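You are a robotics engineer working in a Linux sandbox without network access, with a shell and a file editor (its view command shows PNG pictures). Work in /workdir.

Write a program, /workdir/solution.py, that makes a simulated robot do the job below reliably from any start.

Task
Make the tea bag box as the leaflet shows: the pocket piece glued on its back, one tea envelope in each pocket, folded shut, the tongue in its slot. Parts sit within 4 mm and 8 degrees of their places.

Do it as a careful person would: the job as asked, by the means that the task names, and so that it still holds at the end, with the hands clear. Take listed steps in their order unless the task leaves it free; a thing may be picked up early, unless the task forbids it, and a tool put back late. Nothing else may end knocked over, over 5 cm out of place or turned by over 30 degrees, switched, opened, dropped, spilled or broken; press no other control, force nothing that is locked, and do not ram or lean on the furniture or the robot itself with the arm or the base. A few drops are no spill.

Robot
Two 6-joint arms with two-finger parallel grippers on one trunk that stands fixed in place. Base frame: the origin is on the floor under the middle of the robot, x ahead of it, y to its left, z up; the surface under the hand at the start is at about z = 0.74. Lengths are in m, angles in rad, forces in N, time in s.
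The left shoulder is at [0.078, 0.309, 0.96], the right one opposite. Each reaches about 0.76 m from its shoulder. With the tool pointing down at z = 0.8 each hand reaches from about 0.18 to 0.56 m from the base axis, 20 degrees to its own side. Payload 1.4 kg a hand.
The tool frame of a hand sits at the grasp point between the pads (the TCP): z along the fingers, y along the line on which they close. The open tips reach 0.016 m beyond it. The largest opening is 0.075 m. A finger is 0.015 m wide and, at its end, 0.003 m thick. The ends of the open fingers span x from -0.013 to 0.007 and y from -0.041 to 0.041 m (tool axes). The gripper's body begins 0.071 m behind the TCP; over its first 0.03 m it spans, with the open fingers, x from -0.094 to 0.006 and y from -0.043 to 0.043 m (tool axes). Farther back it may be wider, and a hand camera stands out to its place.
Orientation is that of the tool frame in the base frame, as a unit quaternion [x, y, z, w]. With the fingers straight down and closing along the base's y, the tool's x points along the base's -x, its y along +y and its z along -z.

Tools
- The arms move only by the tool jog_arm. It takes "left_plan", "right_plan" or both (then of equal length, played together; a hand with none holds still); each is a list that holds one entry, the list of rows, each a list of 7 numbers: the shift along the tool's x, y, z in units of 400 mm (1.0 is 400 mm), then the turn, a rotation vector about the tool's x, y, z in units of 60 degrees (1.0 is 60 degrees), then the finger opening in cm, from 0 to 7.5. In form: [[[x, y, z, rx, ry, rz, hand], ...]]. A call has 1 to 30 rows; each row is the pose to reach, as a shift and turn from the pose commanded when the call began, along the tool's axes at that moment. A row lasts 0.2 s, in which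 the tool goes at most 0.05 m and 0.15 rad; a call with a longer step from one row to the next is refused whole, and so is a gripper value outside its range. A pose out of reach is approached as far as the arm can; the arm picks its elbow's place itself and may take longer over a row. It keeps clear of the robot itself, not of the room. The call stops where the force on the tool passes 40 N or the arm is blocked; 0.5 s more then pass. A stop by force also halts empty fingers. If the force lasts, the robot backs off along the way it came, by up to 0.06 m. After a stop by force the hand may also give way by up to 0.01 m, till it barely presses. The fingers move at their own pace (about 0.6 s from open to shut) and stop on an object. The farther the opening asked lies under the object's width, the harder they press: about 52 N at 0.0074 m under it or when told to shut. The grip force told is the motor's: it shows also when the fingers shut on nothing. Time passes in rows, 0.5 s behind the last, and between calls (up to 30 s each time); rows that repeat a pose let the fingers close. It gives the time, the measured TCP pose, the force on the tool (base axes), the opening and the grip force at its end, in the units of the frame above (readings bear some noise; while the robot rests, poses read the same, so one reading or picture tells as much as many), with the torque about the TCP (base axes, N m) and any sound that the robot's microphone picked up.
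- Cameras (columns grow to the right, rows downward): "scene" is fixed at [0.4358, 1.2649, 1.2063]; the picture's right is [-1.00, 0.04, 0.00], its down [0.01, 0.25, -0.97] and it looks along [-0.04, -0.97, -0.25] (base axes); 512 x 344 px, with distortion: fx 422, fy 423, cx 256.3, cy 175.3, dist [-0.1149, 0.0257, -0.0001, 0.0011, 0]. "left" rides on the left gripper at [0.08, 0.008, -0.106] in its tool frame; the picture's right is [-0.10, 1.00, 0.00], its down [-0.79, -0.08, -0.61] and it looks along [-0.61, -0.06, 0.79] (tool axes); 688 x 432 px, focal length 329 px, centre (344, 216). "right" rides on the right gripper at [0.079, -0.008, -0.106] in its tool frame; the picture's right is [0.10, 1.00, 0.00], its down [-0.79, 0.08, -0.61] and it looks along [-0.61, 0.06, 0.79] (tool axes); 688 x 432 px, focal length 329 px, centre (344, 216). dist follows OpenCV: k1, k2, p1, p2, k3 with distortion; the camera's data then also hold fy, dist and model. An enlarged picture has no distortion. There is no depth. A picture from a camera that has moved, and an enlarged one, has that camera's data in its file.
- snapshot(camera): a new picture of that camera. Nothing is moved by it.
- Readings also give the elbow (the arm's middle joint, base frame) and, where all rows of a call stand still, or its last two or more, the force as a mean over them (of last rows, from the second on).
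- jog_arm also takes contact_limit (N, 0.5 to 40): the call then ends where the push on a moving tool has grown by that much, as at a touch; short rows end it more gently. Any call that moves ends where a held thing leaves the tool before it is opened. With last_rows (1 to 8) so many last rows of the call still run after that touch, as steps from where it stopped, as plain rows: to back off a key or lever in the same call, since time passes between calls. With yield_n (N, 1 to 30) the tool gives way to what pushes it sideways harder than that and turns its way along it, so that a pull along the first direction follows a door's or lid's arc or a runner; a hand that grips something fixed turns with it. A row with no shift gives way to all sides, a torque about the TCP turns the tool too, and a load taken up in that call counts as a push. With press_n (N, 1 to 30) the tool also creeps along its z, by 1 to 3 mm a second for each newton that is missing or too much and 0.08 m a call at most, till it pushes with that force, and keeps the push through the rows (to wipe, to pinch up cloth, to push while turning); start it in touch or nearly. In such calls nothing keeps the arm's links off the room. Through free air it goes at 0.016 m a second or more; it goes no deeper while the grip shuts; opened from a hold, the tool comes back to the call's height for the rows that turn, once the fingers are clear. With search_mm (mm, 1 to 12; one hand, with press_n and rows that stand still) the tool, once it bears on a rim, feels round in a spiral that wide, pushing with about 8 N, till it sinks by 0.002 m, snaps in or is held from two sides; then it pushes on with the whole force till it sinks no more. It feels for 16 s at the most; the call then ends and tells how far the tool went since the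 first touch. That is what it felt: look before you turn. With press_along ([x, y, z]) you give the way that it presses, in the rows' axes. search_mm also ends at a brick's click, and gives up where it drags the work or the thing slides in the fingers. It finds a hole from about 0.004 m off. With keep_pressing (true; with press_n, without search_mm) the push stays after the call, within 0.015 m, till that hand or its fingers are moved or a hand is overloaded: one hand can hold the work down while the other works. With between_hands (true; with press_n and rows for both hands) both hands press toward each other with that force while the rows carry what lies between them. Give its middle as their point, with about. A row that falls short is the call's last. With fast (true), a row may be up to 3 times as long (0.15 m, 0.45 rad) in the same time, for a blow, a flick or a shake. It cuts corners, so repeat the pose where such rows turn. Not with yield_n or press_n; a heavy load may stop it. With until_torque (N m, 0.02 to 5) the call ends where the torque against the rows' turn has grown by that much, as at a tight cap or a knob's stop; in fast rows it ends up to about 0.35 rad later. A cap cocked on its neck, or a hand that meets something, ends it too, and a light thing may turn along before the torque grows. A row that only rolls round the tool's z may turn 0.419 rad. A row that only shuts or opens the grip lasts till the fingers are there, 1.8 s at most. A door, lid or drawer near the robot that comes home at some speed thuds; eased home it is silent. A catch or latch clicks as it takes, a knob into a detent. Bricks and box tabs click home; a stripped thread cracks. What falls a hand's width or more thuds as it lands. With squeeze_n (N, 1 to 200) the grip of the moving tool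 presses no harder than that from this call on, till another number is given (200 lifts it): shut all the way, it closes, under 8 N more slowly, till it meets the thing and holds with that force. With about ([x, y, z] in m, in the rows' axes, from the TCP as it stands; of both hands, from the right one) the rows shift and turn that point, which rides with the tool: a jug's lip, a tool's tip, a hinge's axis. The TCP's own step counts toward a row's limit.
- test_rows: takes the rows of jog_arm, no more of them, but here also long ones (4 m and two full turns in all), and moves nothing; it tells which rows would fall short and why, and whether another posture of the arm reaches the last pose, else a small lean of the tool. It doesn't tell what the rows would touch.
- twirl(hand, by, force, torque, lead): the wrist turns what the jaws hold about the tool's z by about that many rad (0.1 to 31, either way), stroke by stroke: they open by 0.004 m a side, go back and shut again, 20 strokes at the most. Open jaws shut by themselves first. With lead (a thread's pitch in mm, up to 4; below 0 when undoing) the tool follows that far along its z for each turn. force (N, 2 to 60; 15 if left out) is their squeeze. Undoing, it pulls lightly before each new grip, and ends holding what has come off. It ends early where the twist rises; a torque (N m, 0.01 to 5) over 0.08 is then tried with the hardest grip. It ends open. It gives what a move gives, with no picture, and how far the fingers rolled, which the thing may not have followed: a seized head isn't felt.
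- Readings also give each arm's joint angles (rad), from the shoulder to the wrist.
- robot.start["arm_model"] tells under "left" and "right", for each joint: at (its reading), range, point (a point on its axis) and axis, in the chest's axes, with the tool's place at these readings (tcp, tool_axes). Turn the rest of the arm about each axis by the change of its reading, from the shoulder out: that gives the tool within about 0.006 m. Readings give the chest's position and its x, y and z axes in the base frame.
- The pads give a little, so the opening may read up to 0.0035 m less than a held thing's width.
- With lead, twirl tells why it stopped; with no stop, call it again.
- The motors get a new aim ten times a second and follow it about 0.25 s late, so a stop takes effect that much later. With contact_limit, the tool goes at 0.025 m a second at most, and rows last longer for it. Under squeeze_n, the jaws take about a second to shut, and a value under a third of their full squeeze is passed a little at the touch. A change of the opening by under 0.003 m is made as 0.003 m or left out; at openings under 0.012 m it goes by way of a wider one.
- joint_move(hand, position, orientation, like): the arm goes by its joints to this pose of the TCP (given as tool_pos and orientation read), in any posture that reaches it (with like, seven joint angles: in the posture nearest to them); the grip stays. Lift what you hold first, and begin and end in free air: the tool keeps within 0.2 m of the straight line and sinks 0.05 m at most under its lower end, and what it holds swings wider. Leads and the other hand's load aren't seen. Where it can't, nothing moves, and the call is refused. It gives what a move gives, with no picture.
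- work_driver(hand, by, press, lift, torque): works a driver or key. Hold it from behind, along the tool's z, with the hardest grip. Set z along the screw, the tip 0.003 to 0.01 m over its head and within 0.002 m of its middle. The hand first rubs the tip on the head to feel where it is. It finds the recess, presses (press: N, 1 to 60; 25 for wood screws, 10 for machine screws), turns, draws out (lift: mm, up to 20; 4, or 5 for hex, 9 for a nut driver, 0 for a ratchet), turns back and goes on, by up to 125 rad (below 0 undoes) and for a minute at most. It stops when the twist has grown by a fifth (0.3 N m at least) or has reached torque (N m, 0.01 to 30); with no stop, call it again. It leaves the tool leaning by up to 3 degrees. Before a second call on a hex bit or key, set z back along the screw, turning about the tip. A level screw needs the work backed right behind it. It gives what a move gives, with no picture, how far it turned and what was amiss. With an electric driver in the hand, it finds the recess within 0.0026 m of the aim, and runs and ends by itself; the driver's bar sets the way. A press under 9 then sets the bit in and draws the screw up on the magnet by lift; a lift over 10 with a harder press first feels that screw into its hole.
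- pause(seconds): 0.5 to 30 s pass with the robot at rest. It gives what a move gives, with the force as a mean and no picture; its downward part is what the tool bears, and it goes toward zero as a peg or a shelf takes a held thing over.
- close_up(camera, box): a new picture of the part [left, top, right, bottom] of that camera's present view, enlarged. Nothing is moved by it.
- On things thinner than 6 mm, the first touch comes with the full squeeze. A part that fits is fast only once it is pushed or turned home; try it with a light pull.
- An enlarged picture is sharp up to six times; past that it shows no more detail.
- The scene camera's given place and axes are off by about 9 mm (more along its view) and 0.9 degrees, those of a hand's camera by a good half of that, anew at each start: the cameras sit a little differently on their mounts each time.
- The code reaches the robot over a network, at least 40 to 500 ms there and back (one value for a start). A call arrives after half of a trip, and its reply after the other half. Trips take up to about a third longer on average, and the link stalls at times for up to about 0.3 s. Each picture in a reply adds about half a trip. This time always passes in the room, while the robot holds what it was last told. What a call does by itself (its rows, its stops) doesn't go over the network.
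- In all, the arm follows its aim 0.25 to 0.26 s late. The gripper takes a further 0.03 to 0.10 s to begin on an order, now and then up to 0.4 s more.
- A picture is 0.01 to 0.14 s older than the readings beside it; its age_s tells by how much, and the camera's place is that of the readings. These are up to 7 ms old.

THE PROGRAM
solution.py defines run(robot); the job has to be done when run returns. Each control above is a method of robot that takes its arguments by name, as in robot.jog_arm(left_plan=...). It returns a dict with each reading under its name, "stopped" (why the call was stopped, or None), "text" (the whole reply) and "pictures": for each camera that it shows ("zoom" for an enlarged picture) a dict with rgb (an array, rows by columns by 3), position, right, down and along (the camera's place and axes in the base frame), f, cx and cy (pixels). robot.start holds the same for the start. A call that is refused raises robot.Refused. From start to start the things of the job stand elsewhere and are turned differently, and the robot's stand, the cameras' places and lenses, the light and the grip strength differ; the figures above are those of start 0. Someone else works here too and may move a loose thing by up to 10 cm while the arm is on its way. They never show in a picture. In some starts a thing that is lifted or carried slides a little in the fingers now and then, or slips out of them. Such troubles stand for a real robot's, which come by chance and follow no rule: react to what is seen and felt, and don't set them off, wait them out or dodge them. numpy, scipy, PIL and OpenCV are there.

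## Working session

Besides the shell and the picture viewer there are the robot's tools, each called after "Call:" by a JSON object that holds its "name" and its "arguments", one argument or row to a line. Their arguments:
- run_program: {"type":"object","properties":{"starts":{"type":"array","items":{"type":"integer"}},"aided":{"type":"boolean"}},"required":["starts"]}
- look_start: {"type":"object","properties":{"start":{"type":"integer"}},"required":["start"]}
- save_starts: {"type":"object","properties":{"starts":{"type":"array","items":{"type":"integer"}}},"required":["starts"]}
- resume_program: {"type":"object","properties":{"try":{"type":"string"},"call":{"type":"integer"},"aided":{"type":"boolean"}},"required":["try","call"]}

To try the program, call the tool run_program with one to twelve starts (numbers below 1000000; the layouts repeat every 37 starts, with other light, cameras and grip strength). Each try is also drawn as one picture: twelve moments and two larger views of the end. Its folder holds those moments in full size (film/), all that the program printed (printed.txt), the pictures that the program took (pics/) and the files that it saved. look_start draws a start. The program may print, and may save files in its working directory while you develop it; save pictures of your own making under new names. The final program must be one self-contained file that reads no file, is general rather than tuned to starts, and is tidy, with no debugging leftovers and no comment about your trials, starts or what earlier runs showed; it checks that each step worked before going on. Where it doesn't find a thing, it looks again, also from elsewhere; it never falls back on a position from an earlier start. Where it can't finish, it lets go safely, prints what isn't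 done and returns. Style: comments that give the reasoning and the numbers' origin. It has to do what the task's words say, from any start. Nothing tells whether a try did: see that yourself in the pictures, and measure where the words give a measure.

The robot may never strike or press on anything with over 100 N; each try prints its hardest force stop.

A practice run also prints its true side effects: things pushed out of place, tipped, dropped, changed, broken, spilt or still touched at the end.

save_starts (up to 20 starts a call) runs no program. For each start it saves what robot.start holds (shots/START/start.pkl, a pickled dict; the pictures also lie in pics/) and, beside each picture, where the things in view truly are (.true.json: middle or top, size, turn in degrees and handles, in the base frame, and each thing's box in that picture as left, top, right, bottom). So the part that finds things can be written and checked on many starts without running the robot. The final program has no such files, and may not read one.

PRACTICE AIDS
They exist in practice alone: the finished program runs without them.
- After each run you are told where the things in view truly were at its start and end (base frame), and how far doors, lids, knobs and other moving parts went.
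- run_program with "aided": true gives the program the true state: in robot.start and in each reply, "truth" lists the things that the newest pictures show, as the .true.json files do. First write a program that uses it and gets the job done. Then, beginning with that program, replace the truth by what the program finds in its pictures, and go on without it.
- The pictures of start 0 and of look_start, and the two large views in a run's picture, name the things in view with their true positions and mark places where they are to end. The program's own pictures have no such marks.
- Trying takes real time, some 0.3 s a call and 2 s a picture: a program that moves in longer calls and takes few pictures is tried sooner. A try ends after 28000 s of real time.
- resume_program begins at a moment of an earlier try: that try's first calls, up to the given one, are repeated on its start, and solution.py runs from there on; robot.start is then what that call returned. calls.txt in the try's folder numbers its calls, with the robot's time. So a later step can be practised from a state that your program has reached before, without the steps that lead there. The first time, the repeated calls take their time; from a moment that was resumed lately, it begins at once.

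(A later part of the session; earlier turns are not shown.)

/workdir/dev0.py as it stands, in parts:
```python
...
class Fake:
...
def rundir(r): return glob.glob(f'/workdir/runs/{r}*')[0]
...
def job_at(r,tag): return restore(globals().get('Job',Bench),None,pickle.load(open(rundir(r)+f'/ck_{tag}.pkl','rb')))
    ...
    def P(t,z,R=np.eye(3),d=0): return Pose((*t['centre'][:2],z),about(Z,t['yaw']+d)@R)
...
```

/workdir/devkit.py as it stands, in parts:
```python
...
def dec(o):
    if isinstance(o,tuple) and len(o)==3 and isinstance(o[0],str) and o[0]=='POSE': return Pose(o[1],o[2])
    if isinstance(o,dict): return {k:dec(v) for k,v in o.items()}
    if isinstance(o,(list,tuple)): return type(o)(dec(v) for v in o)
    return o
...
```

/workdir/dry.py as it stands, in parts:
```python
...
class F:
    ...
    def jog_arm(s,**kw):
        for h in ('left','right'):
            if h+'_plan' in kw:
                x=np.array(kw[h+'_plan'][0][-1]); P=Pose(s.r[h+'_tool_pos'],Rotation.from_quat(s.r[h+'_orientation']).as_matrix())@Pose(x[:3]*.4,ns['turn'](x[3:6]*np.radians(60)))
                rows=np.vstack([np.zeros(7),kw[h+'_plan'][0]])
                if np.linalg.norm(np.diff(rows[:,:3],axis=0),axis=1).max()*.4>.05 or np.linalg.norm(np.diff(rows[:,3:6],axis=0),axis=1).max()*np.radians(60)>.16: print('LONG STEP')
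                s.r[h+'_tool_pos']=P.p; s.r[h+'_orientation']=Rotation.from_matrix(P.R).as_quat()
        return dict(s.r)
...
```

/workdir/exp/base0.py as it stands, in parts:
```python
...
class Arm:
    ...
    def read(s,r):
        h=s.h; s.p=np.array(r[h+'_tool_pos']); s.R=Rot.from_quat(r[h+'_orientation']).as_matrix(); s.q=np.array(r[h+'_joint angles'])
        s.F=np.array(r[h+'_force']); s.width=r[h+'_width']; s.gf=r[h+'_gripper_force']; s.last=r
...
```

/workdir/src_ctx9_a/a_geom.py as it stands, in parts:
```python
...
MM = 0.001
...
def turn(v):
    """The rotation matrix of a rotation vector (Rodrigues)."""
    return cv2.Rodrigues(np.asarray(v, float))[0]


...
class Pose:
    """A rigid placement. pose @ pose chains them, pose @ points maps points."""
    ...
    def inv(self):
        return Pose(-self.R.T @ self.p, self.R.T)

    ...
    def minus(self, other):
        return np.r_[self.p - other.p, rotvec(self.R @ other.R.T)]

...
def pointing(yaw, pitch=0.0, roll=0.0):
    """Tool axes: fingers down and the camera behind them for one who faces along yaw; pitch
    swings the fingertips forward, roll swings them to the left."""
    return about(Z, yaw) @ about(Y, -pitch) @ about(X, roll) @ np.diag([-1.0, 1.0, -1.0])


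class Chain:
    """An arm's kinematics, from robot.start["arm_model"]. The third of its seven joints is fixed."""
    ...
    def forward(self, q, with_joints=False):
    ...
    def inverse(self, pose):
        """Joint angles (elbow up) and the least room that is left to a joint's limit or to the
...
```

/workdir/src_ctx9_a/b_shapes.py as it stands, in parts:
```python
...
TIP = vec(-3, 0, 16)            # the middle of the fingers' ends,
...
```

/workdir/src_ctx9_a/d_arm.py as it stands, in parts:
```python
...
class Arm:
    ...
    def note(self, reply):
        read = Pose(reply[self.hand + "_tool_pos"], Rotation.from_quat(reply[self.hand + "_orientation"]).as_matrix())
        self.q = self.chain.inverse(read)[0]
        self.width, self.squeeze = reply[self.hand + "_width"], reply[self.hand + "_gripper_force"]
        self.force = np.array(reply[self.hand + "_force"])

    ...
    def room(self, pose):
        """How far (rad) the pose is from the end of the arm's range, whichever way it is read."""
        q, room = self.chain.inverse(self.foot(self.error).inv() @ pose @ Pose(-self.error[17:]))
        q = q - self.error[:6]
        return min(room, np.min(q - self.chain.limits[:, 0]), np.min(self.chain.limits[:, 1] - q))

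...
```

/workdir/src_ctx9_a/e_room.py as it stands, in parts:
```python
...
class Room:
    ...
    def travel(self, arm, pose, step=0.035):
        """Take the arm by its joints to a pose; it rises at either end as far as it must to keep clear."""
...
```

```bash
cd /workdir && cat > t41.py <<'E'
exec(open('dev0.py').read())
r=sys.argv[1]
lg=pickle.load(open(rundir(r)+'/log.pkl','rb'))
for v in lg['views']:
    if v['zoom'] or v['hand']!=sys.argv[2] or not int(sys.argv[3])<=v['n']<=int(sys.argv[4]): continue
    a=dec(v['arm']); print(v['n'],'cmd-q',np.degrees(a['command']-a['q']),'trim',np.degrees(a['trim']),'q',np.degrees(a['q']).round(0))
E
python3 t41.py 068_start4 right 440 720; cat src/a_geom.py | sed -n 75,137p
```

```text
444 cmd-q [ 0.08  0.04  0.13 -0.5  -0.16  0.38] trim [ 0.1  -0.01  0.23 -0.63 -0.2   0.59] q [ 51.  38. 110.  -3.  77. -23.]
448 cmd-q [ 0.04 -0.3  -0.01  0.52 -0.12 -0.15] trim [ 0.1  -0.01  0.23 -0.63 -0.2   0.59] q [ 49.  26. 116.   3.  76. -24.]
452 cmd-q [ 0.2  -0.25 -0.1   0.63  0.66  0.68] trim [0. 0. 0. 0. 0. 0.] q [ 44.  -1. 134.  21. 110.  36.]
462 cmd-q [-0.06 -0.01 -0.06 -0.1  -0.5  -0.26] trim [-0.1  -0.05 -0.09 -0.04 -0.41 -0.33] q [ 43.   3. 136.  15. 110.  36.]
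469 cmd-q [ 0.06 -0.05 -0.17  0.16  0.06  0.41] trim [ 0.14  0.06 -0.18  0.04  0.24  0.49] q [ 43.   3. 136.  15. 110.  36.]
479 cmd-q [ 0.15  0.18 -0.19  0.02 -0.4   0.47] trim [0. 0. 0. 0. 0. 0.] q [-15.  35. 117.  27.  57.  86.]
484 cmd-q [ 0.08 -0.05 -0.17  0.24  0.62 -0.13] trim [0. 0. 0. 0. 0. 0.] q [-22.  36. 113.  35.  55.  77.]
489 cmd-q [ 0.07 -0.19  0.17 -0.25 -0.05 -0.41] trim [0. 0. 0. 0. 0. 0.] q [-12.  26. 115.  35.  56. -90.]
495 cmd-q [ 0.16  0.14  0.02 -0.13  0.31  0.3 ] trim [ 0.08  0.11  0.11 -0.2   0.16  0.17] q [ -7.  31. 118.  25.  56. -85.]
509 cmd-q [-0.03  0.07 -0.12  0.08  0.09 -0.1 ] trim [ 0.1   0.12  0.04 -0.32  0.45  0.54] q [ -5.  29. 118.  25.  56. -82.]
517 cmd-q [-0.04  0.29 -0.19  0.1   0.   -0.11] trim [-0.06  0.46 -0.59  0.56  0.17  0.08] q [ 52.  32. 103.  17.  80. -24.]
521 cmd-q [-0.06  0.07  0.37 -0.65 -0.45 -0.48] trim [-0.    0.29 -0.11 -0.04 -0.19 -0.36] q [ 52.  32. 103.  17.  80. -24.]
525 cmd-q [ 0.06  0.39 -0.07 -0.36 -0.16 -0.38] trim [ 0.04  0.27  0.01 -0.36 -0.26 -0.42] q [ 52.  35. 105.  11.  80. -24.]
537 cmd-q [ 0.02  0.25 -0.21 -0.19 -0.43  0.4 ] trim [ 0.11  0.2  -0.09 -0.17 -0.42  0.36] q [ 52.  37. 107.   4.  79. -23.]
552 cmd-q [ 0.04  0.17 -0.25  0.13 -0.37 -0.4 ] trim [0. 0. 0. 0. 0. 0.] q [ 32.  47.  82.  34.  63. -64.]
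557 cmd-q [ 0.03 -0.12 -0.05  0.11 -0.16 -0.13] trim [0. 0. 0. 0. 0. 0.] q [ 29.  43.  84.  38.  62. -69.]
560 cmd-q [-0.04  0.16 -0.38  0.13 -0.57 -0.48] trim [0. 0. 0. 0. 0. 0.] q [ 26.  42.  88.  34.  58. -70.]
570 cmd-q [ 0.13  0.01 -0.2  -0.29  0.36  0.19] trim [ 0.12 -0.09  0.15 -0.61  0.41  0.2 ] q [ 29.  47.  88.  28.  58. -67.]
590 cmd-q [ 0.13  0.11 -0.56  0.62  0.32 -0.09] trim [ 0.09 -0.15  0.36 -0.19  0.1  -0.12] q [ 31.  46.  87.  28.  58. -65.]
599 cmd-q [ 1.75  2.97  2.89 -6.03  1.75  2.33] trim [ 1.43  1.43  1.43 -1.43  1.43  1.43] q [ 51.  31. 100.  23.  79. -25.]
607 cmd-q [ 1.67  2.73  2.82 -6.08  1.41  1.96] trim [ 1.43  1.43  1.43 -1.43  1.36  1.43] q [ 51.  30. 103.  21.  79. -25.]
615 cmd-q [ 1.69  2.59  3.52 -6.69  1.51  1.95] trim [ 1.43  1.43  1.43 -1.43  1.43  1.43] q [ 51.  30. 102.  21.  79. -25.]
623 cmd-q [ 1.61  2.7   2.88 -6.2   1.25  1.97] trim [ 1.43  1.43  1.43 -1.43  1.32  1.43] q [ 51.  30. 103.  21.  79. -25.]
632 cmd-q [ 1.67  2.91  2.63 -5.97  1.41  1.82] trim [ 1.43  1.43  1.43 -1.43  1.43  1.43] q [ 51.  30. 103.  21.  79. -25.]
640 cmd-q [ 1.72  2.7   3.41 -6.52  1.63  2.06] trim [ 1.43  1.43  1.43 -1.43  1.43  1.43] q [ 51.  30. 102.  21.  79. -25.]
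656 cmd-q [ 1.19  0.72  5.9  -7.59  0.6   1.48] trim [0. 0. 0. 0. 0. 0.] q [ 31.  46.  75.  43.  62. -67.]
662 cmd-q [ 0.99 -0.22  6.91 -7.71  0.74  1.8 ] trim [0. 0. 0. 0. 0. 0.] q [ 27.  44.  76.  46.  61. -71.]
665 cmd-q [ 1.04 -0.03  6.93 -8.01  0.47  1.92] trim [0. 0. 0. 0. 0. 0.] q [ 24.  45.  76.  46.  57. -74.]
675 cmd-q [ 1.07  1.13  5.05 -7.19  0.72  2.09] trim [ 1.02  1.1   1.43 -1.43  0.81  1.43] q [ 28.  49.  80.  37.  58. -69.]
684 cmd-q [ 1.08  0.75  5.25 -7.57  0.83  2.13] trim [ 1.11  0.72  1.43 -1.43  0.6   1.43] q [ 28.  49.  80.  37.  57. -69.]
692 cmd-q [ 1.02  1.05  5.36 -7.63  0.46  2.29] trim [ 1.08  1.09  1.43 -1.43  0.75  1.43] q [ 29.  49.  80.  37.  58. -69.]
700 cmd-q [ 1.16  1.3   4.89 -7.39  1.19  2.23] trim [ 1.17  1.31  1.43 -1.43  1.07  1.43] q [ 28.  49.  80.  37.  57. -69.]


def pointing(yaw, pitch=0.0, roll=0.0):
    """Tool axes: fingers down and the camera behind them for one who faces along yaw; pitch
    swings the fingertips forward, roll swings them to the left."""
    return about(Z, yaw) @ about(Y, -pitch) @ about(X, roll) @ np.diag([-1.0, 1.0, -1.0])


class Chain:
    """An arm's kinematics, from robot.start["arm_model"]. The third of its seven joints is fixed."""
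    MOVING = [0, 1, 3, 4, 5, 6]

    def __init__(self, start, hand):
        model = start["arm_model"][hand]
        chest = Pose(start["chest position"], np.array(start["chest axes"]).T)
        self.at = np.array(model["at"])[self.MOVING]
        self.limits = np.array(model["range"])[self.MOVING]
        self.points = chest @ np.array(model["point"])[self.MOVING]
        self.axes = np.array([unit(chest.R @ model["axis"][j]) for j in self.MOVING])
        u, _, vt = np.linalg.svd(np.array(model["tool_axes"]).T)
        self.tool = chest @ Pose(model["tcp"], u @ vt)
        # With the elbow and the wrist's yaw at a right angle and all else at zero, the upper arm
        # stands up and the hand points ahead: the link lengths for the inverse are read off there.
        tool, points, axes = self.forward([0, 0, np.pi / 2, 0, np.pi / 2, 0], True)
        self.base = points[0]
        self.signs = np.sign([axes[0, 2], axes[4, 2], axes[5, 0]])
        wrist = np.array([points[4, 0], self.base[1], points[3, 2]])
        self.wrist_in_tool = tool.inv() @ wrist
        self.shoulder = np.array([points[1, 0] - self.base[0], points[1, 2]])
        self.upper = points[2, 2] - points[1, 2]
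        fore = points[3] - points[2]
        self.fore, self.fore_bend = np.hypot(fore[0], fore[2]), np.arctan2(fore[2], fore[0])
        self.hand = wrist[0] - points[3, 0]

    def forward(self, q, with_joints=False):
        link, points, axes = Pose(), [], []
        for point, axis, angle in zip(self.points, self.axes, np.asarray(q) - self.at):
            points.append(link @ point)
            axes.append(link.R @ axis)
            R = turn(axis * angle)
            link = link @ Pose(point - R @ point, R)
        tool = link @ self.tool
        return (tool, np.array(points), np.array(axes)) if with_joints else tool

    def inverse(self, pose):
        """Joint angles (elbow up) and the least room that is left to a joint's limit or to the
        stretched arm, in rad; below zero the pose is out of reach."""
        wrist = pose @ self.wrist_in_tool - self.base
        swing = np.arctan2(wrist[1], wrist[0])
        R = turn(Z * -swing) @ pose.R
        dip, yaw = np.arctan2(-R[2, 2], R[0, 2]), np.arcsin(np.clip(R[1, 2], -1, 1))
        rest = (turn(Y * dip) @ turn(Z * yaw)).T @ R
        roll = np.arctan2(rest[2, 1], rest[1, 1])
        ahead = np.hypot(wrist[0], wrist[1]) - self.hand * np.cos(dip) - self.shoulder[0]
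        up = wrist[2] + self.base[2] + self.hand * np.sin(dip) - self.shoulder[1]
        cos = (ahead ** 2 + up ** 2 - self.upper ** 2 - self.fore ** 2) / (2 * self.upper * self.fore)
        bend = np.arccos(np.clip(cos, -1, 1))
        lean = np.arctan2(ahead, up) - np.arctan2(self.fore * np.sin(bend), self.upper + self.fore * np.cos(bend))
        elbow = bend + self.fore_bend
        q = np.array([swing * self.signs[0], lean, elbow, dip + np.pi / 2 - lean - elbow,
                      np.pi / 2 + yaw * self.signs[1], roll * self.signs[2]])
        stretch = bend - 0.25 if cos < 1 else -0.25 - (cos - 1) * 3
        return q, min(np.min(q - self.limits[:, 0]), np.min(self.limits[:, 1] - q), stretch)
```

```bash
cd /workdir && cat > t42.py <<'E'
exec(open('dev0.py').read())
r,hand,n0,n1=sys.argv[1],sys.argv[2],int(sys.argv[3]),int(sys.argv[4])
lg=pickle.load(open(rundir(r)+'/log.pkl','rb')); ch=Chain(lg['model'],hand)
a=dec([v for v in lg['views'] if v['hand']==hand and v['n']<=n0][-1]['arm']); n0=[v for v in lg['views'] if v['hand']==hand and v['n']<=n0][-1]['n']
cmd=ch.forward(a['command'])
for n,name,kw,rep in lg['log']:
    if not n0<n<=n1: continue
    if name=='jog_arm' and hand+'_plan' in kw:
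        rows=np.array(kw[hand+'_plan'][0]); P=[cmd@Pose(w[:3]*.4,turn(w[3:6]*np.radians(60))) for w in rows]
        if len(rows)>3:
            for p in P: q,room=ch.inverse(p); print('     ',np.degrees(q).round(1),round(room,3),p.p)
        cmd=P[-1]
    if hand+'_tool_pos' in rep:
        read=Pose(rep[hand+'_tool_pos'],Rotation.from_quat(rep[hand+'_orientation']).as_matrix())
        print(n,name,rep['time'],rep['stopped'],cmd.minus(read)[:3]/MM,np.degrees(cmd.minus(read)[3:]),rep[hand+'_force'],[k for k in rep if not k.startswith(('left','right'))] if n==n1 else '')
E
python3 t42.py 068_start4 right 590 594; sed -n 588,596p runs/068_start4/calls.txt
```

```text
      [ 30.5  43.2  84.4  34.   58.2 -65. ] 0.926 [ 0.45 -0.01  0.82]
      [ 34.8  40.4  87.3  32.1  62.5 -56.8] 0.976 [0.43 0.01 0.83]
      [ 39.   37.6  90.2  30.2  66.8 -48.7] 1.009 [0.41 0.03 0.83]
      [ 43.3  34.8  93.1  28.3  71.1 -40.6] 1.042 [0.38 0.04 0.84]
      [ 47.5  32.   95.9  26.4  75.4 -32.4] 1.075 [0.36 0.05 0.85]
      [ 51.7  29.2  98.8  24.5  79.7 -24.3] 1.109 [0.33 0.06 0.85]
      [ 51.8  32.3 101.6  18.6  79.8 -24.3] 1.211 [0.33 0.06 0.82]
591 jog_arm 681.5 None [ -4.56   3.46 -27.12] [ 0.28 -0.29 -1.61] [0.5, 0.8, -0.3] 
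592 jog_arm 682.5 None [ -5.94   3.22 -28.78] [-0.07 -0.14 -1.53] [0.6, 1.1, 2.3] 
593 jog_arm 683.2 None [ -6.93   3.71 -29.61] [-0.31 -0.21 -1.41] [-0.5, -2.1, -0.5] 
594 jog_arm 684.0 None [ -8.07   4.44 -29.65] [-0.45 -0.41 -1.25] [-1.0, -1.5, 0.2] ['stopped', 'time', 'chest position', 'chest axes', 'truth']
588 678.2 s jog_arm
589 679.3 s pause
590 679.4 s snapshot
591 681.5 s jog_arm
592 682.5 s jog_arm
593 683.2 s jog_arm
594 684.0 s jog_arm
595 684.8 s jog_arm
596 685.6 s jog_arm
```

```bash
cd /workdir && cat build.py ed.py && cat > m3.py <<'E'
def main(job):
    r=_R[0].r
    job.room.travel(job.left, Pose((0.28,0.17,0.98),pointing(0,0)))
    arm=job.right
    job.room.travel(arm, Pose((0.33,-0.15,0.95),pointing(0,0)))
    for k in range(5):
        rows=[[0,0.05*(i+1),0,0,0,0,7.5] for i in range(3)]
        rep=r.jog_arm(right_plan=[rows]); note(k,rep['stopped'],rep['text'],list(rep))
    rep=r.jog_arm(right_plan=[[[0,-0.1*(i+1),0,0,0,0,7.5] for i in range(6)]]); note(rep['stopped'],rep['text'])
    rep=r.jog_arm(right_plan=[[[-0.1*(i+1),0,-0.03*(i+1),0,0,0,7.5] for i in range(8)]]); note(rep['stopped'],rep['text'])
E
python3 build.py m3.py
```

```text
# build.py main.py [run tag]: dev build -> solution.py ; build.py final -> the deliverable
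import sys,glob,re,base64,zlib,pickle
src=''.join(open(f).read() for f in sorted(glob.glob('/workdir/src/[a-y]_*.py')))
if sys.argv[1]=='final':
    out=''.join(l for l in (src+open('/workdir/src/z_run.py').read()).splitlines(True) if not l.rstrip().endswith('# DEV'))
else:
    c=''
    if len(sys.argv)>2:
        d=glob.glob(f'/workdir/runs/{sys.argv[2]}*')[0]; raw=open(f'{d}/ck_{sys.argv[3]}.pkl','rb').read(); c=base64.b64encode(zlib.compress(raw)).decode(); print('resume',d.split('/')[-1],'call',pickle.loads(raw)['n'])
    out=src+open('/workdir/devkit.py').read()+f'CHECKPOINT={c!r}\n'+open(sys.argv[1]).read()
compile(out,'solution.py','exec'); open('/workdir/solution.py','w').write(out)
def sub(p,old,new,cnt=1):
    p='/workdir/src/'+p; s=open(p).read(); assert old in s,(p,old); open(p,'w').write(s.replace(old,new,cnt))
def cut(p,a,b,new):
    p='/workdir/src/'+p; s=open(p).read(); i=s.index(a); j=s.index(b,i) if b else len(s); open(p,'w').write(s[:i]+new+s[j:])
```

Call:
{"name": "run_program", "arguments": {
  "starts": [0],
  "aided": true
}}

```text
start 0: the program ran to its end; ended at 12 s after 9 calls; force stops 0; side effects: none; picture: runs/069_start0/film.png
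truly, at the start (base frame, m): tea bag box middle [0.435, 0.03, 0.741], turned 63.0 degrees; pleated pocket piece middle [0.379, 0.334, 0.792], turned -93.0 degrees; tea envelope middle [0.486, -0.25, 0.782], turned -110.0 degrees; tea envelope middle [0.318, -0.187, 0.782], turned -110.0 degrees; tea envelope middle [0.402, -0.218, 0.782], turned -110.0 degrees; sachet board middle [0.402, -0.218, 0.753], turned -110.0 degrees; tea bag box bottom middle [0.493, 0.001, 0.741], turned to 0.0 degrees (shut 90.0, open 0.0); tea bag box top middle [0.376, 0.06, 0.741], turned to 0.0 degrees (shut 90.0, open 0.0); craft glue middle [0.521, 0.326, 0.814], turned -93.0 degrees; glue board middle [0.436, 0.331, 0.765], turned -93.0 degrees; tea bag box front middle [0.549, -0.028, 0.741], turned to 0.0 degrees (shut 90.0, open 0.0); tea bag box flap middle [0.345, 0.075, 0.741], turned to 0.0 degrees (shut 90.0, open 0.0); tea bag box tongue middle [0.327, 0.084, 0.741], turned to 0.0 degrees (shut 90.0, open 0.0); tea towel middle [0.576, 0.567, 0.761], its own corners [[0.457, 0.638, 0.747], [0.457, 0.482, 0.759], [0.693, 0.496, 0.747], [0.693, 0.637, 0.747]], 32% lying open; linen tray middle [0.575, 0.565, 0.76], turned -90.0 degrees; leaflet middle [0.764, -0.067, 0.873], turned -110.0 degrees
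truly, at the end (base frame, m): tea bag box middle [0.435, 0.03, 0.741], turned 63.0 degrees; pleated pocket piece middle [0.379, 0.334, 0.792], turned -93.0 degrees; tea envelope middle [0.486, -0.25, 0.782], turned -110.0 degrees; tea envelope middle [0.318, -0.187, 0.782], turned -110.0 degrees; tea envelope middle [0.402, -0.218, 0.782], turned -110.0 degrees; sachet board middle [0.402, -0.218, 0.753], turned -110.0 degrees; tea bag box tongue middle [0.327, 0.084, 0.741], turned to 0.0 degrees (shut 90.0, open 0.0); tea bag box flap middle [0.345, 0.075, 0.741], turned to 0.0 degrees (shut 90.0, open 0.0); tea bag box top middle [0.376, 0.06, 0.741], turned to 0.0 degrees (shut 90.0, open 0.0); tea bag box front middle [0.549, -0.028, 0.741], turned to 0.0 degrees (shut 90.0, open 0.0); tea bag box bottom middle [0.493, 0.001, 0.741], turned to 0.0 degrees (shut 90.0, open 0.0); craft glue middle [0.521, 0.326, 0.814], turned -93.0 degrees; glue board middle [0.436, 0.331, 0.765], turned -93.0 degrees; leaflet middle [0.764, -0.067, 0.873], turned -110.0 degrees
truly, parts that move: tea bag box bottom turns from 90 (shut) to 0 (open) degrees: 0 at the start, 0 to 0 on the way, 0 at the end; tea bag box top turns from 90 (shut) to 0 (open) degrees: 0 at the start, 0 to 0 on the way, 0 at the end; tea bag box front turns from 90 (shut) to 0 (open) degrees: 0 at the start, 0 to 0 on the way, 0 at the end; tea bag box flap turns from 90 (shut) to 0 (open) degrees: 0 at the start, 0 to 0 on the way, 0 at the end; tea bag box tongue turns from 90 (shut) to 0 (open) degrees: 0 at the start, 0 to 0 on the way, 0 at the end
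```

```bash
cd /workdir && grep -v -E '^(left|right)_(tool|orient|force|torque|width|gripper|joint|elbow)|^chest' runs/069_start0/out.txt | cut -c1-420
```

```text
#2 t3 0 None time: 4.4
right joints allow a turn about the tool's z of: [1.396, -2.793]
#2 t3 1 None time: 5.7
right joints allow a turn about the tool's z of: [1.222, -2.793]
#2 t3 2 None time: 7.0
right joints allow a turn about the tool's z of: [1.222, 0.0]
#2 t3 3 None time: 7.9
right hand out of reach, approached as far as the arm can: row 1 (row 1: the arm would meet the other arm; short by 0.014 m and 0.0 rad)
right joints allow a turn about the tool's z of: [1.222, 0.0]
#2 t3 4 None time: 8.8
right hand out of reach, approached as far as the arm can: row 1 (row 1: joint 4 at its end (1 is at the shoulder); short by 0.02 m and 0.0 rad)
right joints allow a turn about the tool's z of: [1.222, 0.0]
#2 t3 None time: 10.7
right joints allow a turn about the tool's z of: [1.745, -2.443]
#2 t3 None time: 12.0
right hand out of reach, approached as far as the arm can: row 3 (row 3: joint 4 at its end (1 is at the shoulder); short by 0.018 m and 0.0 rad)
right joints allow a turn about the tool's z of: [1.745, -2.269]
#2 t3 end cpu 0.4465
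```

```bash
cd /workdir && cat > t43.py <<'E'
exec(open('dev0.py').read())
for d in sorted(glob.glob(f'/workdir/runs/{sys.argv[1]}*')):
    lg=pickle.load(open(d+'/log.pkl','rb')); bad=[]
    for v in lg['views']:
        if v['zoom']: continue
        a=dec(v['arm']); m=np.abs(np.degrees(a['command']-a['q']-a['trim'])).max()
        if m>1.2: bad.append((v['n'],v['hand'][0],round(m,1)))
    print(d[-10:],bad)
E
python3 t43.py 068; python3 t43.py 062; awk -F'[# ]' '$2>=700' runs/068_start1/out.txt | grep -v 'profile' | cut -c1-200 | head -60
```

```text
068_start1 [(319, 'l', np.float64(1.8)), (1076, 'l', np.float64(2.0))]
068_start2 []
068_start3 []
068_start4 [(124, 'l', np.float64(1.4)), (549, 'l', np.float64(1.6)), (599, 'r', np.float64(4.6)), (607, 'r', np.float64(4.6)), (615, 'r', np.float64(5.3)), (623, 'r', np.float64(4.8)), (632, 'r', np.float64(4.5)), (640, 'r', np.float64(5.1)), (648, 'l', np.float64(1.7)), (652, 'l', np.float64(1.5)), (656, 'r', np.float64(7.6)), (662, 'r', np.float64(7.7)), (665, 'r', np.float64(8.0)), (675, 'r', np.float64(5.8)), (684, 'r', np.float64(6.1)), (692, 'r', np.float64(6.2)), (700, 'r', np.float64(6.0)), (728, 'l', np.float64(1.6)), (731, 'r', np.float64(8.2)), (736, 'r', np.float64(7.8)), (740, 'r', np.float64(9.5)), (750, 'r', np.float64(5.2)), (759, 'r', np.float64(4.5)), (767, 'r', np.float64(5.0)), (776, 'r', np.float64(5.0)), (803, 'l', np.float64(1.6)), (806, 'r', np.float64(8.4)), (816, 'r', np.float64(6.0)), (824, 'r', np.float64(5.9)), (832, 'r', np.float64(6.3)), (841, 'r', np.float64(6.4))]
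062_start0 [(447, 'r', np.float64(1.2)), (530, 'r', np.float64(1.4)), (589, 'r', np.float64(1.4))]
#700 t1139   sight box 0.9767 ([372.6  50.6 742.5] mm, [  0.   -0.2 108.1] deg) [ 0.1 -1.34 1.02]
#700 t1139 DONE slide the envelopes home box=[374.  49. 741.]/-161.0/0 piece=[374.  49. 759.]/-161.0/0 envelope=[373.  58. 745.]/-161.0/0 envelope=[373.  58. 754.]/-161.0/0 envelope=[373.  58. 763.]/-
#700 t1139 == checkpoint s8
#700 t1139   places 1.0363
#700 t1139   places 1.0
#700 t1139   box [('left', 1), ('left', 3), ('right', 0), ('right', 2)] ([394.2 -18.3 741.5] mm, [  0.    0.  122.4] deg)
#701 t1155   ease take the box 1.5468
#705 t1159   sight box 0.9793 ([373.8  51.5 742.2] mm, [ -0.1  -0.2 108.3] deg) [ 1.29 0.92 -0.31]
#714 t1171   sight box 0.9506 ([373.2  51.  742.3] mm, [  0.   -0.4 108.2] deg) [-0.67 -0.46 0.06]
#720 t1181   shut on box 0.0678 6.5 [ 0.4 -0.6 1.1]
#726 t1190   held box 0.9073 ([-13.5  -0.1  23.1] mm, [-180.    -0.4   -0.1] deg) [-0.66 -0.09 1.62] [0.17 0.07 0.12]
#732 t1198   sight box 0.9843 ([394.  -18.2 742.1] mm, [  0.1  -0.1 122.5] deg) [-0.13 0.09 0.57]
#732 t1198   box [('right', 1), ('right', 3)] ([428.    7.1 741.5] mm, [ -0.   -0.  -99.2] deg)
#733 t1203   ease take the box 1.566
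#736 t1208   sight box 0.9879 ([393.5 -18.1 741.5] mm, [  0.4  -0.5 122.3] deg) [-0.54 0.18 -0.53]
#745 t1220   sight box 0.9549 ([393.6 -17.6 742. ] mm, [  0.3  -1.1 122.4] deg) [0.07 0.45 0.48]
#751 t1230   shut on box 0.0674 10.8 [-0.3 -0.5 1.4]
#756 t1240   held box 0.8462 ([-15.    0.4  23.2] mm, [-180.     0.2   -0.1] deg) [-3.25 0.4 1.19] [-0.02 -0.19 -0.02]
#764 t1252   sight box 0.9512 ([428.7   6.  742.2] mm, [  0.3   0.1 -99.1] deg) [ 0.68 -1.01 0.72]
#769 t1263   creases 0.9347 ([429.6   9.3 740.9] mm, [  0.1   0.  -99. ] deg) [25.72 0.45 10.41 3.86 -1.07] box=[430.   9. 741.]/-9.0/0 flap=1.2 tongue=0.2 top=12.0 bottom=25.9 front=0.1
#783 t1283   holding left [ 1.1 -0.7 -1.42] [-0.1 1.9 6.1]
#786 t1286   creases 0.8958 ([428.2   7.6 739.9] mm, [  0.1   0.1 -99.3] deg) [25.54 0.94 10.49 4.53 -0.87] box=[430.   8. 741.]/-9.0/0 top=12.0 flap=1.2 tongue=0.2 bottom=25.9 front=0.1
#831 t1350   holding right [-0.76 -1.31 1.12] [-0.3 -2.5 7.3]
#834 t1354   creases 0.917 ([430.9   9.3 740.5] mm, [  0.3   0.  -98.8] deg) [91.18 89.54 11.26 2.82 -1.16] box=[430.   8. 741.]/-9.0/0 bottom=91.6 front=89.1 flap=1.2 tongue=0.2 top=12.0
#838 t1361   creases 0.8418 ([428.4   7.9 740.1] mm, [  0.1   0.  -98.7] deg) [90.92 89.71 11.79 1.38 -1.45] box=[430.   9. 741.]/-9.0/0 bottom=91.6 front=89.1 tongue=0.2 flap=1.2 top=12.0
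#845 t1370   creases 0.7653 ([428.2   7.7 740.1] mm, [  0.2   0.1 -98.9] deg) [90.97 89.53 11.76 1.52 -0.88] box=[430.   9. 741.]/-9.0/0 tongue=0.2 bottom=91.6 front=89.2 flap=1.2 top=12.0
#850 t1377 forked box=[430.   9. 741.]/-9.0/0 tongue=23.2 flap=4.5 bottom=91.6 front=89.1 top=12.5 [-0.1 0.7 0.1]
#858 t1388 rolled box=[430.   9. 741.]/-9.0/0 tongue=96.7 flap=5.4 bottom=91.6 front=89.1 top=10.5 [-2.8 4.2 1.2]
#874 t1408 -0.4777 box=[429.  10. 741.]/-9.0/0 tongue=84.9 flap=-0.1 bottom=91.6 front=89.1 top=0.0 [-3.3 1.8 6.6]
#896 t1436 wiped box=[429.  10. 741.]/-9.0/0 tongue=109.2 flap=-0.1 bottom=91.7 front=89.1 top=0.0 [5.6 2.3 6.7]
#910 t1455 pinched box=[429.  10. 741.]/-9.0/0 tongue=50.2 flap=-1.5 bottom=91.6 front=89.2 top=4.3 [-1.2 0.9 -1.2]
#916 t1463 raised box=[429.  10. 741.]/-9.0/0 bottom=91.6 front=89.2 flap=-1.5 tongue=50.2 top=5.2 [-3.5 2.5 0.5]
#920 t1468 lowered box=[429.  10. 741.]/-9.0/0 flap=-1.5 tongue=50.2 bottom=91.6 front=89.2 top=5.2 [ 0.7 -0.4 1.4]
#923 t1473 bent box=[429.  10. 741.]/-9.0/0 bottom=91.6 front=89.2 tongue=50.2 flap=-1.5 top=5.2 [ 2.9 -1.6 0. ]
#923 t1473 == checkpoint bent
#928 t1480   slot [0.92 0.89] [-3.8 -1.14 0.69] 0.4101
#939 t1495   front at [-12.51 -1.14 -0.59] [ 3.1 -2.7 6.1]
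#944 t1502   creases 0.7937 ([427.2   9.6 740. ] mm, [  0.4   0.  -98.3] deg) [91.87 88.74 18.18 4.19 88. ] box=[429.  11. 741.]/-9.0/0 bottom=91.6 front=89.2 tongue=50.2 flap=-1.5 top=6.0
#970 t1539 == checkpoint over
#995 t1571   slot [0.2 0.91] [-0.83 -0.19 0.17] 0.0087
#996 t1571   tuck -15 9 [-14.64 11.16 8.52] gap 3.9 box=[429.  11. 741.]/-9.0/0 bottom=91.6 front=89.2 top=5.2 flap=0.2 tongue=69.1 [ 0. -0.3 0.1]
#1002 t1579   slot [0.2 0.9] [-0.11 -0.23 0.14] -0.0166
#1003 t1579   tuck -12.7436 9 [-12.63 10.84 8.76] gap 4.0 box=[429.  11. 741.]/-9.0/0 bottom=91.6 front=89.2 top=5.2 flap=0.2 tongue=69.1 [ 1.9 -0.3 -0.1]
#1008 t1586   slot [0.16 0.9 ] [-0.22 0.15 0.1 ] -0.0014
#1009 t1586   tuck -10.6344 9 [-10.41 10.7 8.33] gap 4.1 box=[429.  11. 741.]/-9.0/0 front=89.2 bottom=91.6 top=5.2 flap=0.2 tongue=69.1 [-0.6 0.3 -0.2]
#1014 t1594   slot [0.2 0.89] [-0.08 -0.25 0.02] -0.0068
#1015 t1594   tuck -8.3123 9 [-8.58 11.7 8.88] gap 4.0 box=[429.  11. 741.]/-9.0/0 front=89.2 bottom=91.6 top=5.2 flap=0.2 tongue=69.1 [0.3 1. 0.6]
#1020 t1601   slot [0. 0.84] [0.06 0.67 0.14] -0.0275
#1021 t1601   tuck -6.5785 9 [-7.24 9.51 7.52] gap 4.1 box=[429.  11. 741.]/-9.0/0 front=89.2 bottom=91.6 top=5.2 flap=0.2 tongue=69.1 [ 2.9 -2.1 -0.4]
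#1026 t1608   slot [0.2 0.84] [ 0.08 -0.39 0.1 ] 0.0664
#1027 t1608   tuck -5.1364 9 [-5.58 9.62 6.99] gap 4.1 box=[429.  11. 741.]/-9.0/0 front=89.2 bottom=91.6 top=5.2 flap=0.2 tongue=69.1 [ 2.3 -1.8 0.4]
#1032 t1615   slot [0.2 0.86] [ 0.04 -0.41 0.01] 0.0593
#1033 t1615   tuck -3.4789 9 [-3.88 11.57 8.76] gap 4.1 box=[429.  11. 741.]/-9.0/0 front=89.2 bottom=91.6 top=5.2 flap=0.2 tongue=69.1 [0.1 0. 0.2]
#1039 t1623   slot [0.16 0.86] [-0.3 0.09 0.03] 0.054
#1040 t1623   tuck -1.7756 9 [-1.63 10.49 8.3 ] gap 4.1 box=[429.  11. 741.]/-9.0/0 front=89.2 bottom=91.6 top=5.2 flap=0.2 tongue=69.1 [ 1. -1.2 -0.5]
#1043 t1628   slot [0.16 0.87] [ 0.27 -0.46 -0.01] -0.0779
#1044 t1628   tuck 0.4653 9 [ 0.26 11.52 9.58] gap 4.1 box=[429.  11. 741.]/-9.0/0 front=89.2 bottom=91.6 top=5.2 flap=0.2 tongue=69.1 [-2. 2.3 1. ]
#1050 t1636   slot [0. 0.86] [-0.06 0.77 0.1 ] -0.0246
#1051 t1636   tuck 2.3559 9 [ 2.36 10.69 8.76] gap 4.1 box=[429.  11. 741.]/-9.0/0 front=89.2 bottom=91.6 top=5.2 flap=0.2 tongue=69.1 [ 0.4 0.5 -0.8]
#1059 t1648   slot [0.16 0.86] [-0.71 -0.35 -0.07] 0.0851
```

```bash
cd /workdir && ls runs/068_start1/pics | grep -v json | awk -F_ '$1>=880 && $1<=1060' | sort -n | tr '\n' ' '; python3 - <<'E'
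import json,glob
for f in sorted(glob.glob('/workdir/runs/068_start1/pics/*left.json'),key=lambda f:int(f.split('/')[-1].split('_')[0]))[-32:]:
    d=json.load(open(f)); print(f.split('/')[-1],d.get('time'),[round(x,3) for x in d['position']],end='; ')
E
```

```text
896_left.png 900_left.png 907_left.png 912_left.png 920_left.png 937_left.png 959_left.png 973_left.png 979_left.png 983_left.png 987_left.png 992_left.png 1008_left.png 1060_left.png 785_left.json None [0.345, 0.055, 0.893]; 792_left.json None [0.345, 0.056, 0.932]; 830_left.json None [0.373, 0.168, 0.908]; 847_left.json None [0.365, 0.121, 0.842]; 896_left.json None [0.372, 0.161, 0.897]; 900_left.json None [0.386, 0.254, 0.86]; 907_left.json None [0.381, 0.233, 0.843]; 912_left.json None [0.379, 0.222, 0.835]; 920_left.json None [0.357, 0.086, 0.873]; 937_left.json None [0.359, 0.091, 0.86]; 959_left.json None [0.361, 0.108, 0.864]; 973_left.json None [0.364, 0.121, 0.869]; 979_left.json None [0.356, 0.081, 0.896]; 983_left.json None [0.358, 0.085, 0.872]; 987_left.json None [0.364, 0.126, 0.92]; 992_left.json None [0.352, 0.046, 0.914]; 1008_left.json None [0.382, 0.24, 0.868]; 1060_left.json None [0.36, 0.037, 0.91]; 1067_left.json None [0.359, 0.035, 0.911]; 1073_left.json None [0.359, 0.033, 0.91]; 1079_left.json None [0.36, 0.032, 0.911]; 1085_left.json None [0.358, 0.031, 0.91]; 1091_left.json None [0.358, 0.029, 0.91]; 1097_left.json None [0.358, 0.027, 0.911]; 1104_left.json None [0.358, 0.025, 0.911]; 1108_left.json None [0.358, 0.023, 0.912]; 1116_left.json None [0.357, 0.021, 0.911]; 1125_left.json None [0.358, 0.018, 0.912]; 1131_left.json None [0.357, 0.017, 0.911]; 1137_left.json None [0.356, 0.015, 0.91]; 1142_left.json None [0.357, 0.014, 0.912]; 1147_left.json None [0.356, 0.012, 0.911];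 
```

```bash
cd /workdir && python3 - <<'E'
import cv2,numpy as np
ims=[cv2.imread(f'/workdir/runs/068_start1/pics/{n}_left.png')[60:330,170:520] for n in (912,920,937,959,973,979)]
ims=[cv2.resize(i,None,fx=1.4,fy=1.4,interpolation=cv2.INTER_CUBIC) for i in ims]
cv2.imwrite('/tmp/m.png',np.vstack([np.hstack(ims[:3]),np.hstack(ims[3:])]))
E
cat > t44.py <<'E'
exec(open('dev0.py').read())
r,hand,tag,n0,n1=sys.argv[1],sys.argv[2],sys.argv[3],int(sys.argv[4]),int(sys.argv[5])
lg=pickle.load(open(rundir(r)+'/log.pkl','rb')); job=job_at(r,tag); arm=job.arms[hand]; box=job.where['box']; print(box)
for n,name,kw,rep in lg['log']:
    if n0<=n<=n1 and hand+'_tool_pos' in rep:
        arm.note(rep); P=box.inv()@arm.pose; T=rep['truth']; T=T['things'] if isinstance(T,dict) else T
        h={t['name'].split()[-1]:t.get('now') for t in T}; c=[t['centre'] for t in T if t['name']=='tea bag box']
        print(n,name[:3],'tip',P@TIP/MM+(116,0,0),'lean %.0f'%np.degrees(np.arctan2(-P.R[0,2],-P.R[2,2])),'w %.1f'%(arm.width/MM),'F',arm.force@box.R,[h.get(k) for k in('top','flap','tongue')],c)
E
python3 t44.py 068_start1 left bent 846 923
```

```text
([428.2   7.7 740.1] mm, [  0.2   0.1 -98.9] deg)
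846 jog tip [-5.65  0.94 22.24] lean -50 w 16.0 F [ 0.54 -1.53  0.6 ] [12.0, 1.2, 0.2] [[0.43, 0.009, 0.741]]
847 jog tip [-2.97  0.4  19.45] lean -50 w 16.0 F [-0.77  0.39 -0.3 ] [12.0, 1.2, 0.2] [[0.43, 0.009, 0.741]]
848 jog tip [ 1.15 -0.46 16.27] lean -50 w 16.0 F [-0.13  0.18  0.1 ] [12.0, 1.2, 0.2] [[0.43, 0.009, 0.741]]
849 jog tip [ 1.16 -0.56 16.27] lean -50 w 2.2 F [-0.68 -0.21  0.1 ] [12.5, 4.5, 23.2] [[0.43, 0.009, 0.741]]
851 jog tip [ 0.51 -0.13 10.89] lean -39 w 2.6 F [-0.91  0.67 -1.  ] [6.4, 7.2, 38.2] [[0.43, 0.009, 0.741]]
852 jog tip [ 0.84  0.3  12.22] lean -29 w 2.7 F [-1.6   3.8  -1.31] [6.8, 7.7, 47.9] [[0.43, 0.009, 0.741]]
853 jog tip [ 1.25  0.02 12.36] lean -19 w 2.9 F [-1.41 -2.65  0.5 ] [7.1, 7.9, 60.0] [[0.43, 0.009, 0.741]]
854 jog tip [ 1.52  0.2  13.54] lean -9 w 2.9 F [-0.87  1.69  0.69] [7.8, 7.9, 70.8] [[0.43, 0.009, 0.741]]
855 jog tip [ 1.81 -0.15 14.26] lean 2 w 2.7 F [-1.81 -3.32  0.3 ] [8.9, 7.2, 79.4] [[0.43, 0.009, 0.741]]
856 jog tip [ 1.54 -0.2  14.83] lean 12 w 2.4 F [-0.84  1.49 -0.31] [9.4, 5.9, 87.6] [[0.43, 0.009, 0.741]]
857 jog tip [ 1.95 -0.84 16.55] lean 22 w 2.2 F [-3.72 -3.41  1.19] [10.5, 5.4, 96.7] [[0.43, 0.009, 0.741]]
859 jog tip [ 3.07 -0.22 15.15] lean 22 w 12.2 F [1.28 2.83 0.2 ] [9.1, 0.7, 78.9] [[0.43, 0.009, 0.741]]
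860 jog tip [ 1.11 -0.36  8.84] lean 21 w 12.2 F [ 1.16  4.23 -0.9 ] [3.9, 0.2, 83.8] [[0.429, 0.009, 0.741]]
861 jog tip [0.49 0.01 6.22] lean 20 w 12.2 F [1.86 3.02 0.  ] [1.5, 0.1, 85.5] [[0.429, 0.009, 0.741]]
862 jog tip [ 1.07 -0.26  7.29] lean 20 w 12.2 F [ 0.5  2.  -0.5] [2.3, 0.0, 84.2] [[0.429, 0.01, 0.741]]
863 jog tip [ 0.37 -0.37  6.3 ] lean 20 w 12.2 F [ 1.01  3.29 -1.2 ] [1.8, -0.4, 84.0] [[0.429, 0.01, 0.741]]
864 jog tip [ 0.17 -0.29  6.69] lean 20 w 12.2 F [-0.62  3.34 -1.11] [2.0, -0.4, 81.3] [[0.429, 0.01, 0.741]]
865 jog tip [ 0.87 -0.47  6.59] lean 20 w 12.2 F [ 1.55  3.07 -1.4 ] [1.9, -0.4, 81.3] [[0.429, 0.01, 0.741]]
866 jog tip [0.34 0.03 8.01] lean 20 w 12.2 F [ 1.01  3.29 -1.5 ] [3.0, -0.4, 80.3] [[0.429, 0.01, 0.741]]
867 jog tip [0.83 0.11 7.9 ] lean 20 w 12.2 F [-0.76 -2.24  0.3 ] [3.6, -0.4, 80.8] [[0.429, 0.01, 0.741]]
868 jog tip [0.57 0.45 6.8 ] lean 20 w 12.2 F [0.19 1.35 1.5 ] [3.0, -0.4, 81.5] [[0.429, 0.01, 0.741]]
869 jog tip [0.79 0.31 6.4 ] lean 20 w 12.2 F [-1.48 -0.23  0.2 ] [2.7, -0.4, 81.8] [[0.429, 0.01, 0.741]]
870 jog tip [1.02 0.04 5.2 ] lean 20 w 12.2 F [-1.4   0.49  1.79] [1.6, -0.4, 83.2] [[0.429, 0.01, 0.741]]
871 jog tip [0.46 0.33 3.6 ] lean 20 w 12.2 F [-1.57 -1.66  1.5 ] [0.0, -0.1, 83.7] [[0.429, 0.01, 0.741]]
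872 jog tip [0.86 0.3  3.3 ] lean 20 w 12.2 F [-1.39 -2.84  3.8 ] [0.0, -0.0, 83.6] [[0.429, 0.01, 0.741]]
873 jog tip [0.95 0.31 2.6 ] lean 20 w 12.2 F [-1.29 -3.53  6.6 ] [0.0, -0.0, 84.9] [[0.429, 0.01, 0.741]]
875 jog tip [ 1.57 -0.37  4.  ] lean 20 w 12.2 F [-1.51 -2.66  0.7 ] [0.0, -0.0, 84.3] [[0.429, 0.01, 0.741]]
876 jog tip [ 4.51 -0.2   3.98] lean 20 w 12.2 F [-2.23 -3.89  0.4 ] [0.0, -0.0, 100.0] [[0.429, 0.01, 0.741]]
877 jog tip [4.79 0.07 3.67] lean 20 w 12.2 F [0.74 3.66 2.3 ] [0.0, -0.0, 101.9] [[0.429, 0.01, 0.741]]
878 jog tip [ 5.01 -0.28  3.38] lean 20 w 12.0 F [-2.3  -2.17  3.  ] [0.0, -0.0, 102.5] [[0.429, 0.01, 0.741]]
879 jog tip [4.72 0.19 3.38] lean 20 w 12.2 F [1.74 3.72 3.2 ] [0.0, -0.0, 102.4] [[0.429, 0.01, 0.741]]
880 jog tip [ 5.26 -0.05  3.27] lean 20 w 12.2 F [-1.47 -1.03  3.5 ] [0.0, -0.0, 102.4] [[0.429, 0.01, 0.741]]
881 jog tip [ 5.47 -0.12  3.07] lean 20 w 12.0 F [-2.8  -2.86  3.9 ] [0.0, -0.0, 102.4] [[0.429, 0.01, 0.741]]
882 jog tip [5.23 0.22 3.05] lean 20 w 12.0 F [-0.3   3.81  3.99] [-0.0, -0.0, 102.9] [[0.429, 0.01, 0.741]]
883 jog tip [5.64 0.06 2.5 ] lean 18 w 12.0 F [-0.98  1.68  4.09] [0.0, -0.0, 102.4] [[0.429, 0.01, 0.741]]
884 jog tip [5.61 0.12 2.18] lean 16 w 11.8 F [-0.58  0.33  7.5 ] [-0.0, -0.1, 102.5] [[0.429, 0.01, 0.741]]
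885 jog tip [5.79 0.17 2.24] lean 15 w 11.8 F [-1.58  3.51  5.39] [0.0, -0.0, 101.9] [[0.429, 0.01, 0.741]]
886 jog tip [5.94 0.19 2.12] lean 14 w 11.8 F [-1.65  4.    4.19] [0.0, -0.0, 101.5] [[0.429, 0.01, 0.741]]
887 jog tip [6.01 0.1  2.43] lean 13 w 11.8 F [-1.06  4.8   3.29] [0.0, -0.1, 101.2] [[0.429, 0.01, 0.741]]
888 jog tip [6.   0.05 1.92] lean 12 w 11.8 F [-3.33 -1.42  2.69] [0.0, -0.0, 100.4] [[0.429, 0.01, 0.741]]
889 jog tip [6.08 0.06 1.73] lean 10 w 11.8 F [-2.31  3.7   4.99] [0.0, -0.0, 100.3] [[0.429, 0.01, 0.741]]
890 jog tip [ 6.12 -0.01  1.53] lean 9 w 11.8 F [-1.93  3.15  5.49] [0.0, -0.0, 99.6] [[0.429, 0.01, 0.741]]
891 jog tip [6.25 0.07 1.42] lean 8 w 12.0 F [-4.3  -2.99  3.39] [0.0, -0.0, 99.3] [[0.429, 0.01, 0.741]]
892 jog tip [6.47 0.   1.52] lean 8 w 12.0 F [-4.36 -0.67  4.09] [0.0, -0.1, 99.6] [[0.429, 0.01, 0.741]]
893 jog tip [7.13 0.11 1.51] lean 9 w 12.0 F [-5.41 -1.75  3.59] [0.0, -0.0, 104.8] [[0.429, 0.01, 0.741]]
894 jog tip [7.14 0.01 1.41] lean 9 w 12.0 F [-4.45  1.85  4.68] [0.0, -0.1, 108.0] [[0.429, 0.01, 0.741]]
895 jog tip [ 7.27 -0.03  1.63] lean 8 w 12.0 F [-3.16  5.19  6.68] [0.0, -0.1, 109.0] [[0.429, 0.01, 0.741]]
897 jog tip [ 7.68 -0.21  4.47] lean 10 w 12.3 F [-2.72 -3.36  0.5 ] [1.9, 0.1, 129.2] [[0.429, 0.01, 0.741]]
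898 jog tip [9.9  0.21 5.66] lean 12 w 12.2 F [-1.32 -3.24  1.4 ] [0.3, -0.4, 131.2] [[0.429, 0.01, 0.741]]
899 jog tip [10.85  1.1   4.89] lean 9 w 12.2 F [ 1.17  3.52 -0.4 ] [0.2, -0.5, 150.0] [[0.429, 0.01, 0.741]]
900 jog tip [5.03 0.88 8.73] lean 7 w 12.2 F [ 0.75  2.34 -0.1 ] [0.4, -0.8, 95.6] [[0.429, 0.01, 0.741]]
901 jog tip [ 1.15 -1.72 10.5 ] lean 5 w 12.2 F [-0.99 -2.08  0.4 ] [1.9, -1.1, 73.1] [[0.429, 0.01, 0.741]]
902 jog tip [ 1.39 -0.63 10.  ] lean 5 w 12.2 F [1.09 0.17 0.2 ] [1.8, -1.1, 73.1] [[0.429, 0.01, 0.741]]
903 jog tip [-0.31  0.29  7.01] lean 5 w 12.2 F [-0.07  1.1   1.1 ] [0.6, -1.5, 58.1] [[0.429, 0.01, 0.741]]
904 jog tip [-0.51 -0.08  6.01] lean 5 w 12.2 F [-1.88 -4.23  2.5 ] [0.6, -1.6, 51.7] [[0.429, 0.01, 0.741]]
905 jog tip [-0.32 -0.08  4.9 ] lean 5 w 12.2 F [-0.42 -2.49  1.4 ] [0.8, -2.0, 38.1] [[0.429, 0.01, 0.741]]
906 jog tip [ 0.71 -0.34  4.11] lean 5 w 12.2 F [-0.83 -3.77  0.9 ] [0.9, -2.2, 31.1] [[0.429, 0.01, 0.741]]
907 jog tip [0.55 0.26 3.04] lean 5 w 12.2 F [ 1.62  2.58 -0.8 ] [1.0, -2.3, 22.2] [[0.429, 0.01, 0.741]]
908 jog tip [0.97 0.57 6.11] lean 5 w 12.2 F [ 1.05 -1.56  0.61] [2.0, -2.3, 36.4] [[0.429, 0.01, 0.741]]
909 jog tip [1.47 0.13 5.71] lean 5 w 0.6 F [-0.7  -1.33 -1.2 ] [4.3, -1.5, 50.2] [[0.429, 0.01, 0.741]]
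911 jog tip [ 2.97  1.2  14.7 ] lean 8 w 0.6 F [-2.37 -3.61  0.8 ] [5.2, -1.5, 50.2] [[0.429, 0.01, 0.741]]
912 jog tip [ 4.16 -0.3  20.39] lean 13 w 0.6 F [-1.1  -3.31  0.1 ] [5.2, -1.5, 50.2] [[0.429, 0.01, 0.741]]
913 jog tip [ 6.88  0.4  25.78] lean 15 w 0.6 F [-2.17 -4.89  0.3 ] [5.2, -1.5, 50.2] [[0.429, 0.01, 0.741]]
914 jog tip [ 8.47  0.56 31.82] lean 18 w 0.6 F [ 0.21 -1.99  0.4 ] [5.2, -1.5, 50.2] [[0.429, 0.01, 0.741]]
915 jog tip [11.78  0.18 39.06] lean 20 w 0.6 F [-1.93 -3.84  0.5 ] [5.2, -1.5, 50.2] [[0.429, 0.01, 0.741]]
917 jog tip [ 8.67 -0.67 31.9 ] lean 21 w 0.6 F [-0.71 -0.01  0.7 ] [5.2, -1.5, 50.2] [[0.429, 0.01, 0.741]]
918 jog tip [ 6.11 -0.03 24.66] lean 21 w 0.6 F [-0.32  1.37  0.2 ] [5.2, -1.5, 50.2] [[0.429, 0.01, 0.741]]
919 jog tip [ 2.76 -0.27 16.24] lean 22 w 0.6 F [0.28 0.76 1.4 ] [5.2, -1.5, 50.2] [[0.429, 0.01, 0.741]]
921 jog tip [ 2.33 -1.17 14.57] lean 22 w 15.7 F [ 0.25  1.66 -0.7 ] [5.2, -1.5, 50.2] [[0.429, 0.01, 0.741]]
922 jog tip [ 4.44 -0.91 54.99] lean 1 w 15.7 F [ 1.13  3.11 -0.  ] [5.2, -1.5, 50.2] [[0.429, 0.01, 0.741]]
```

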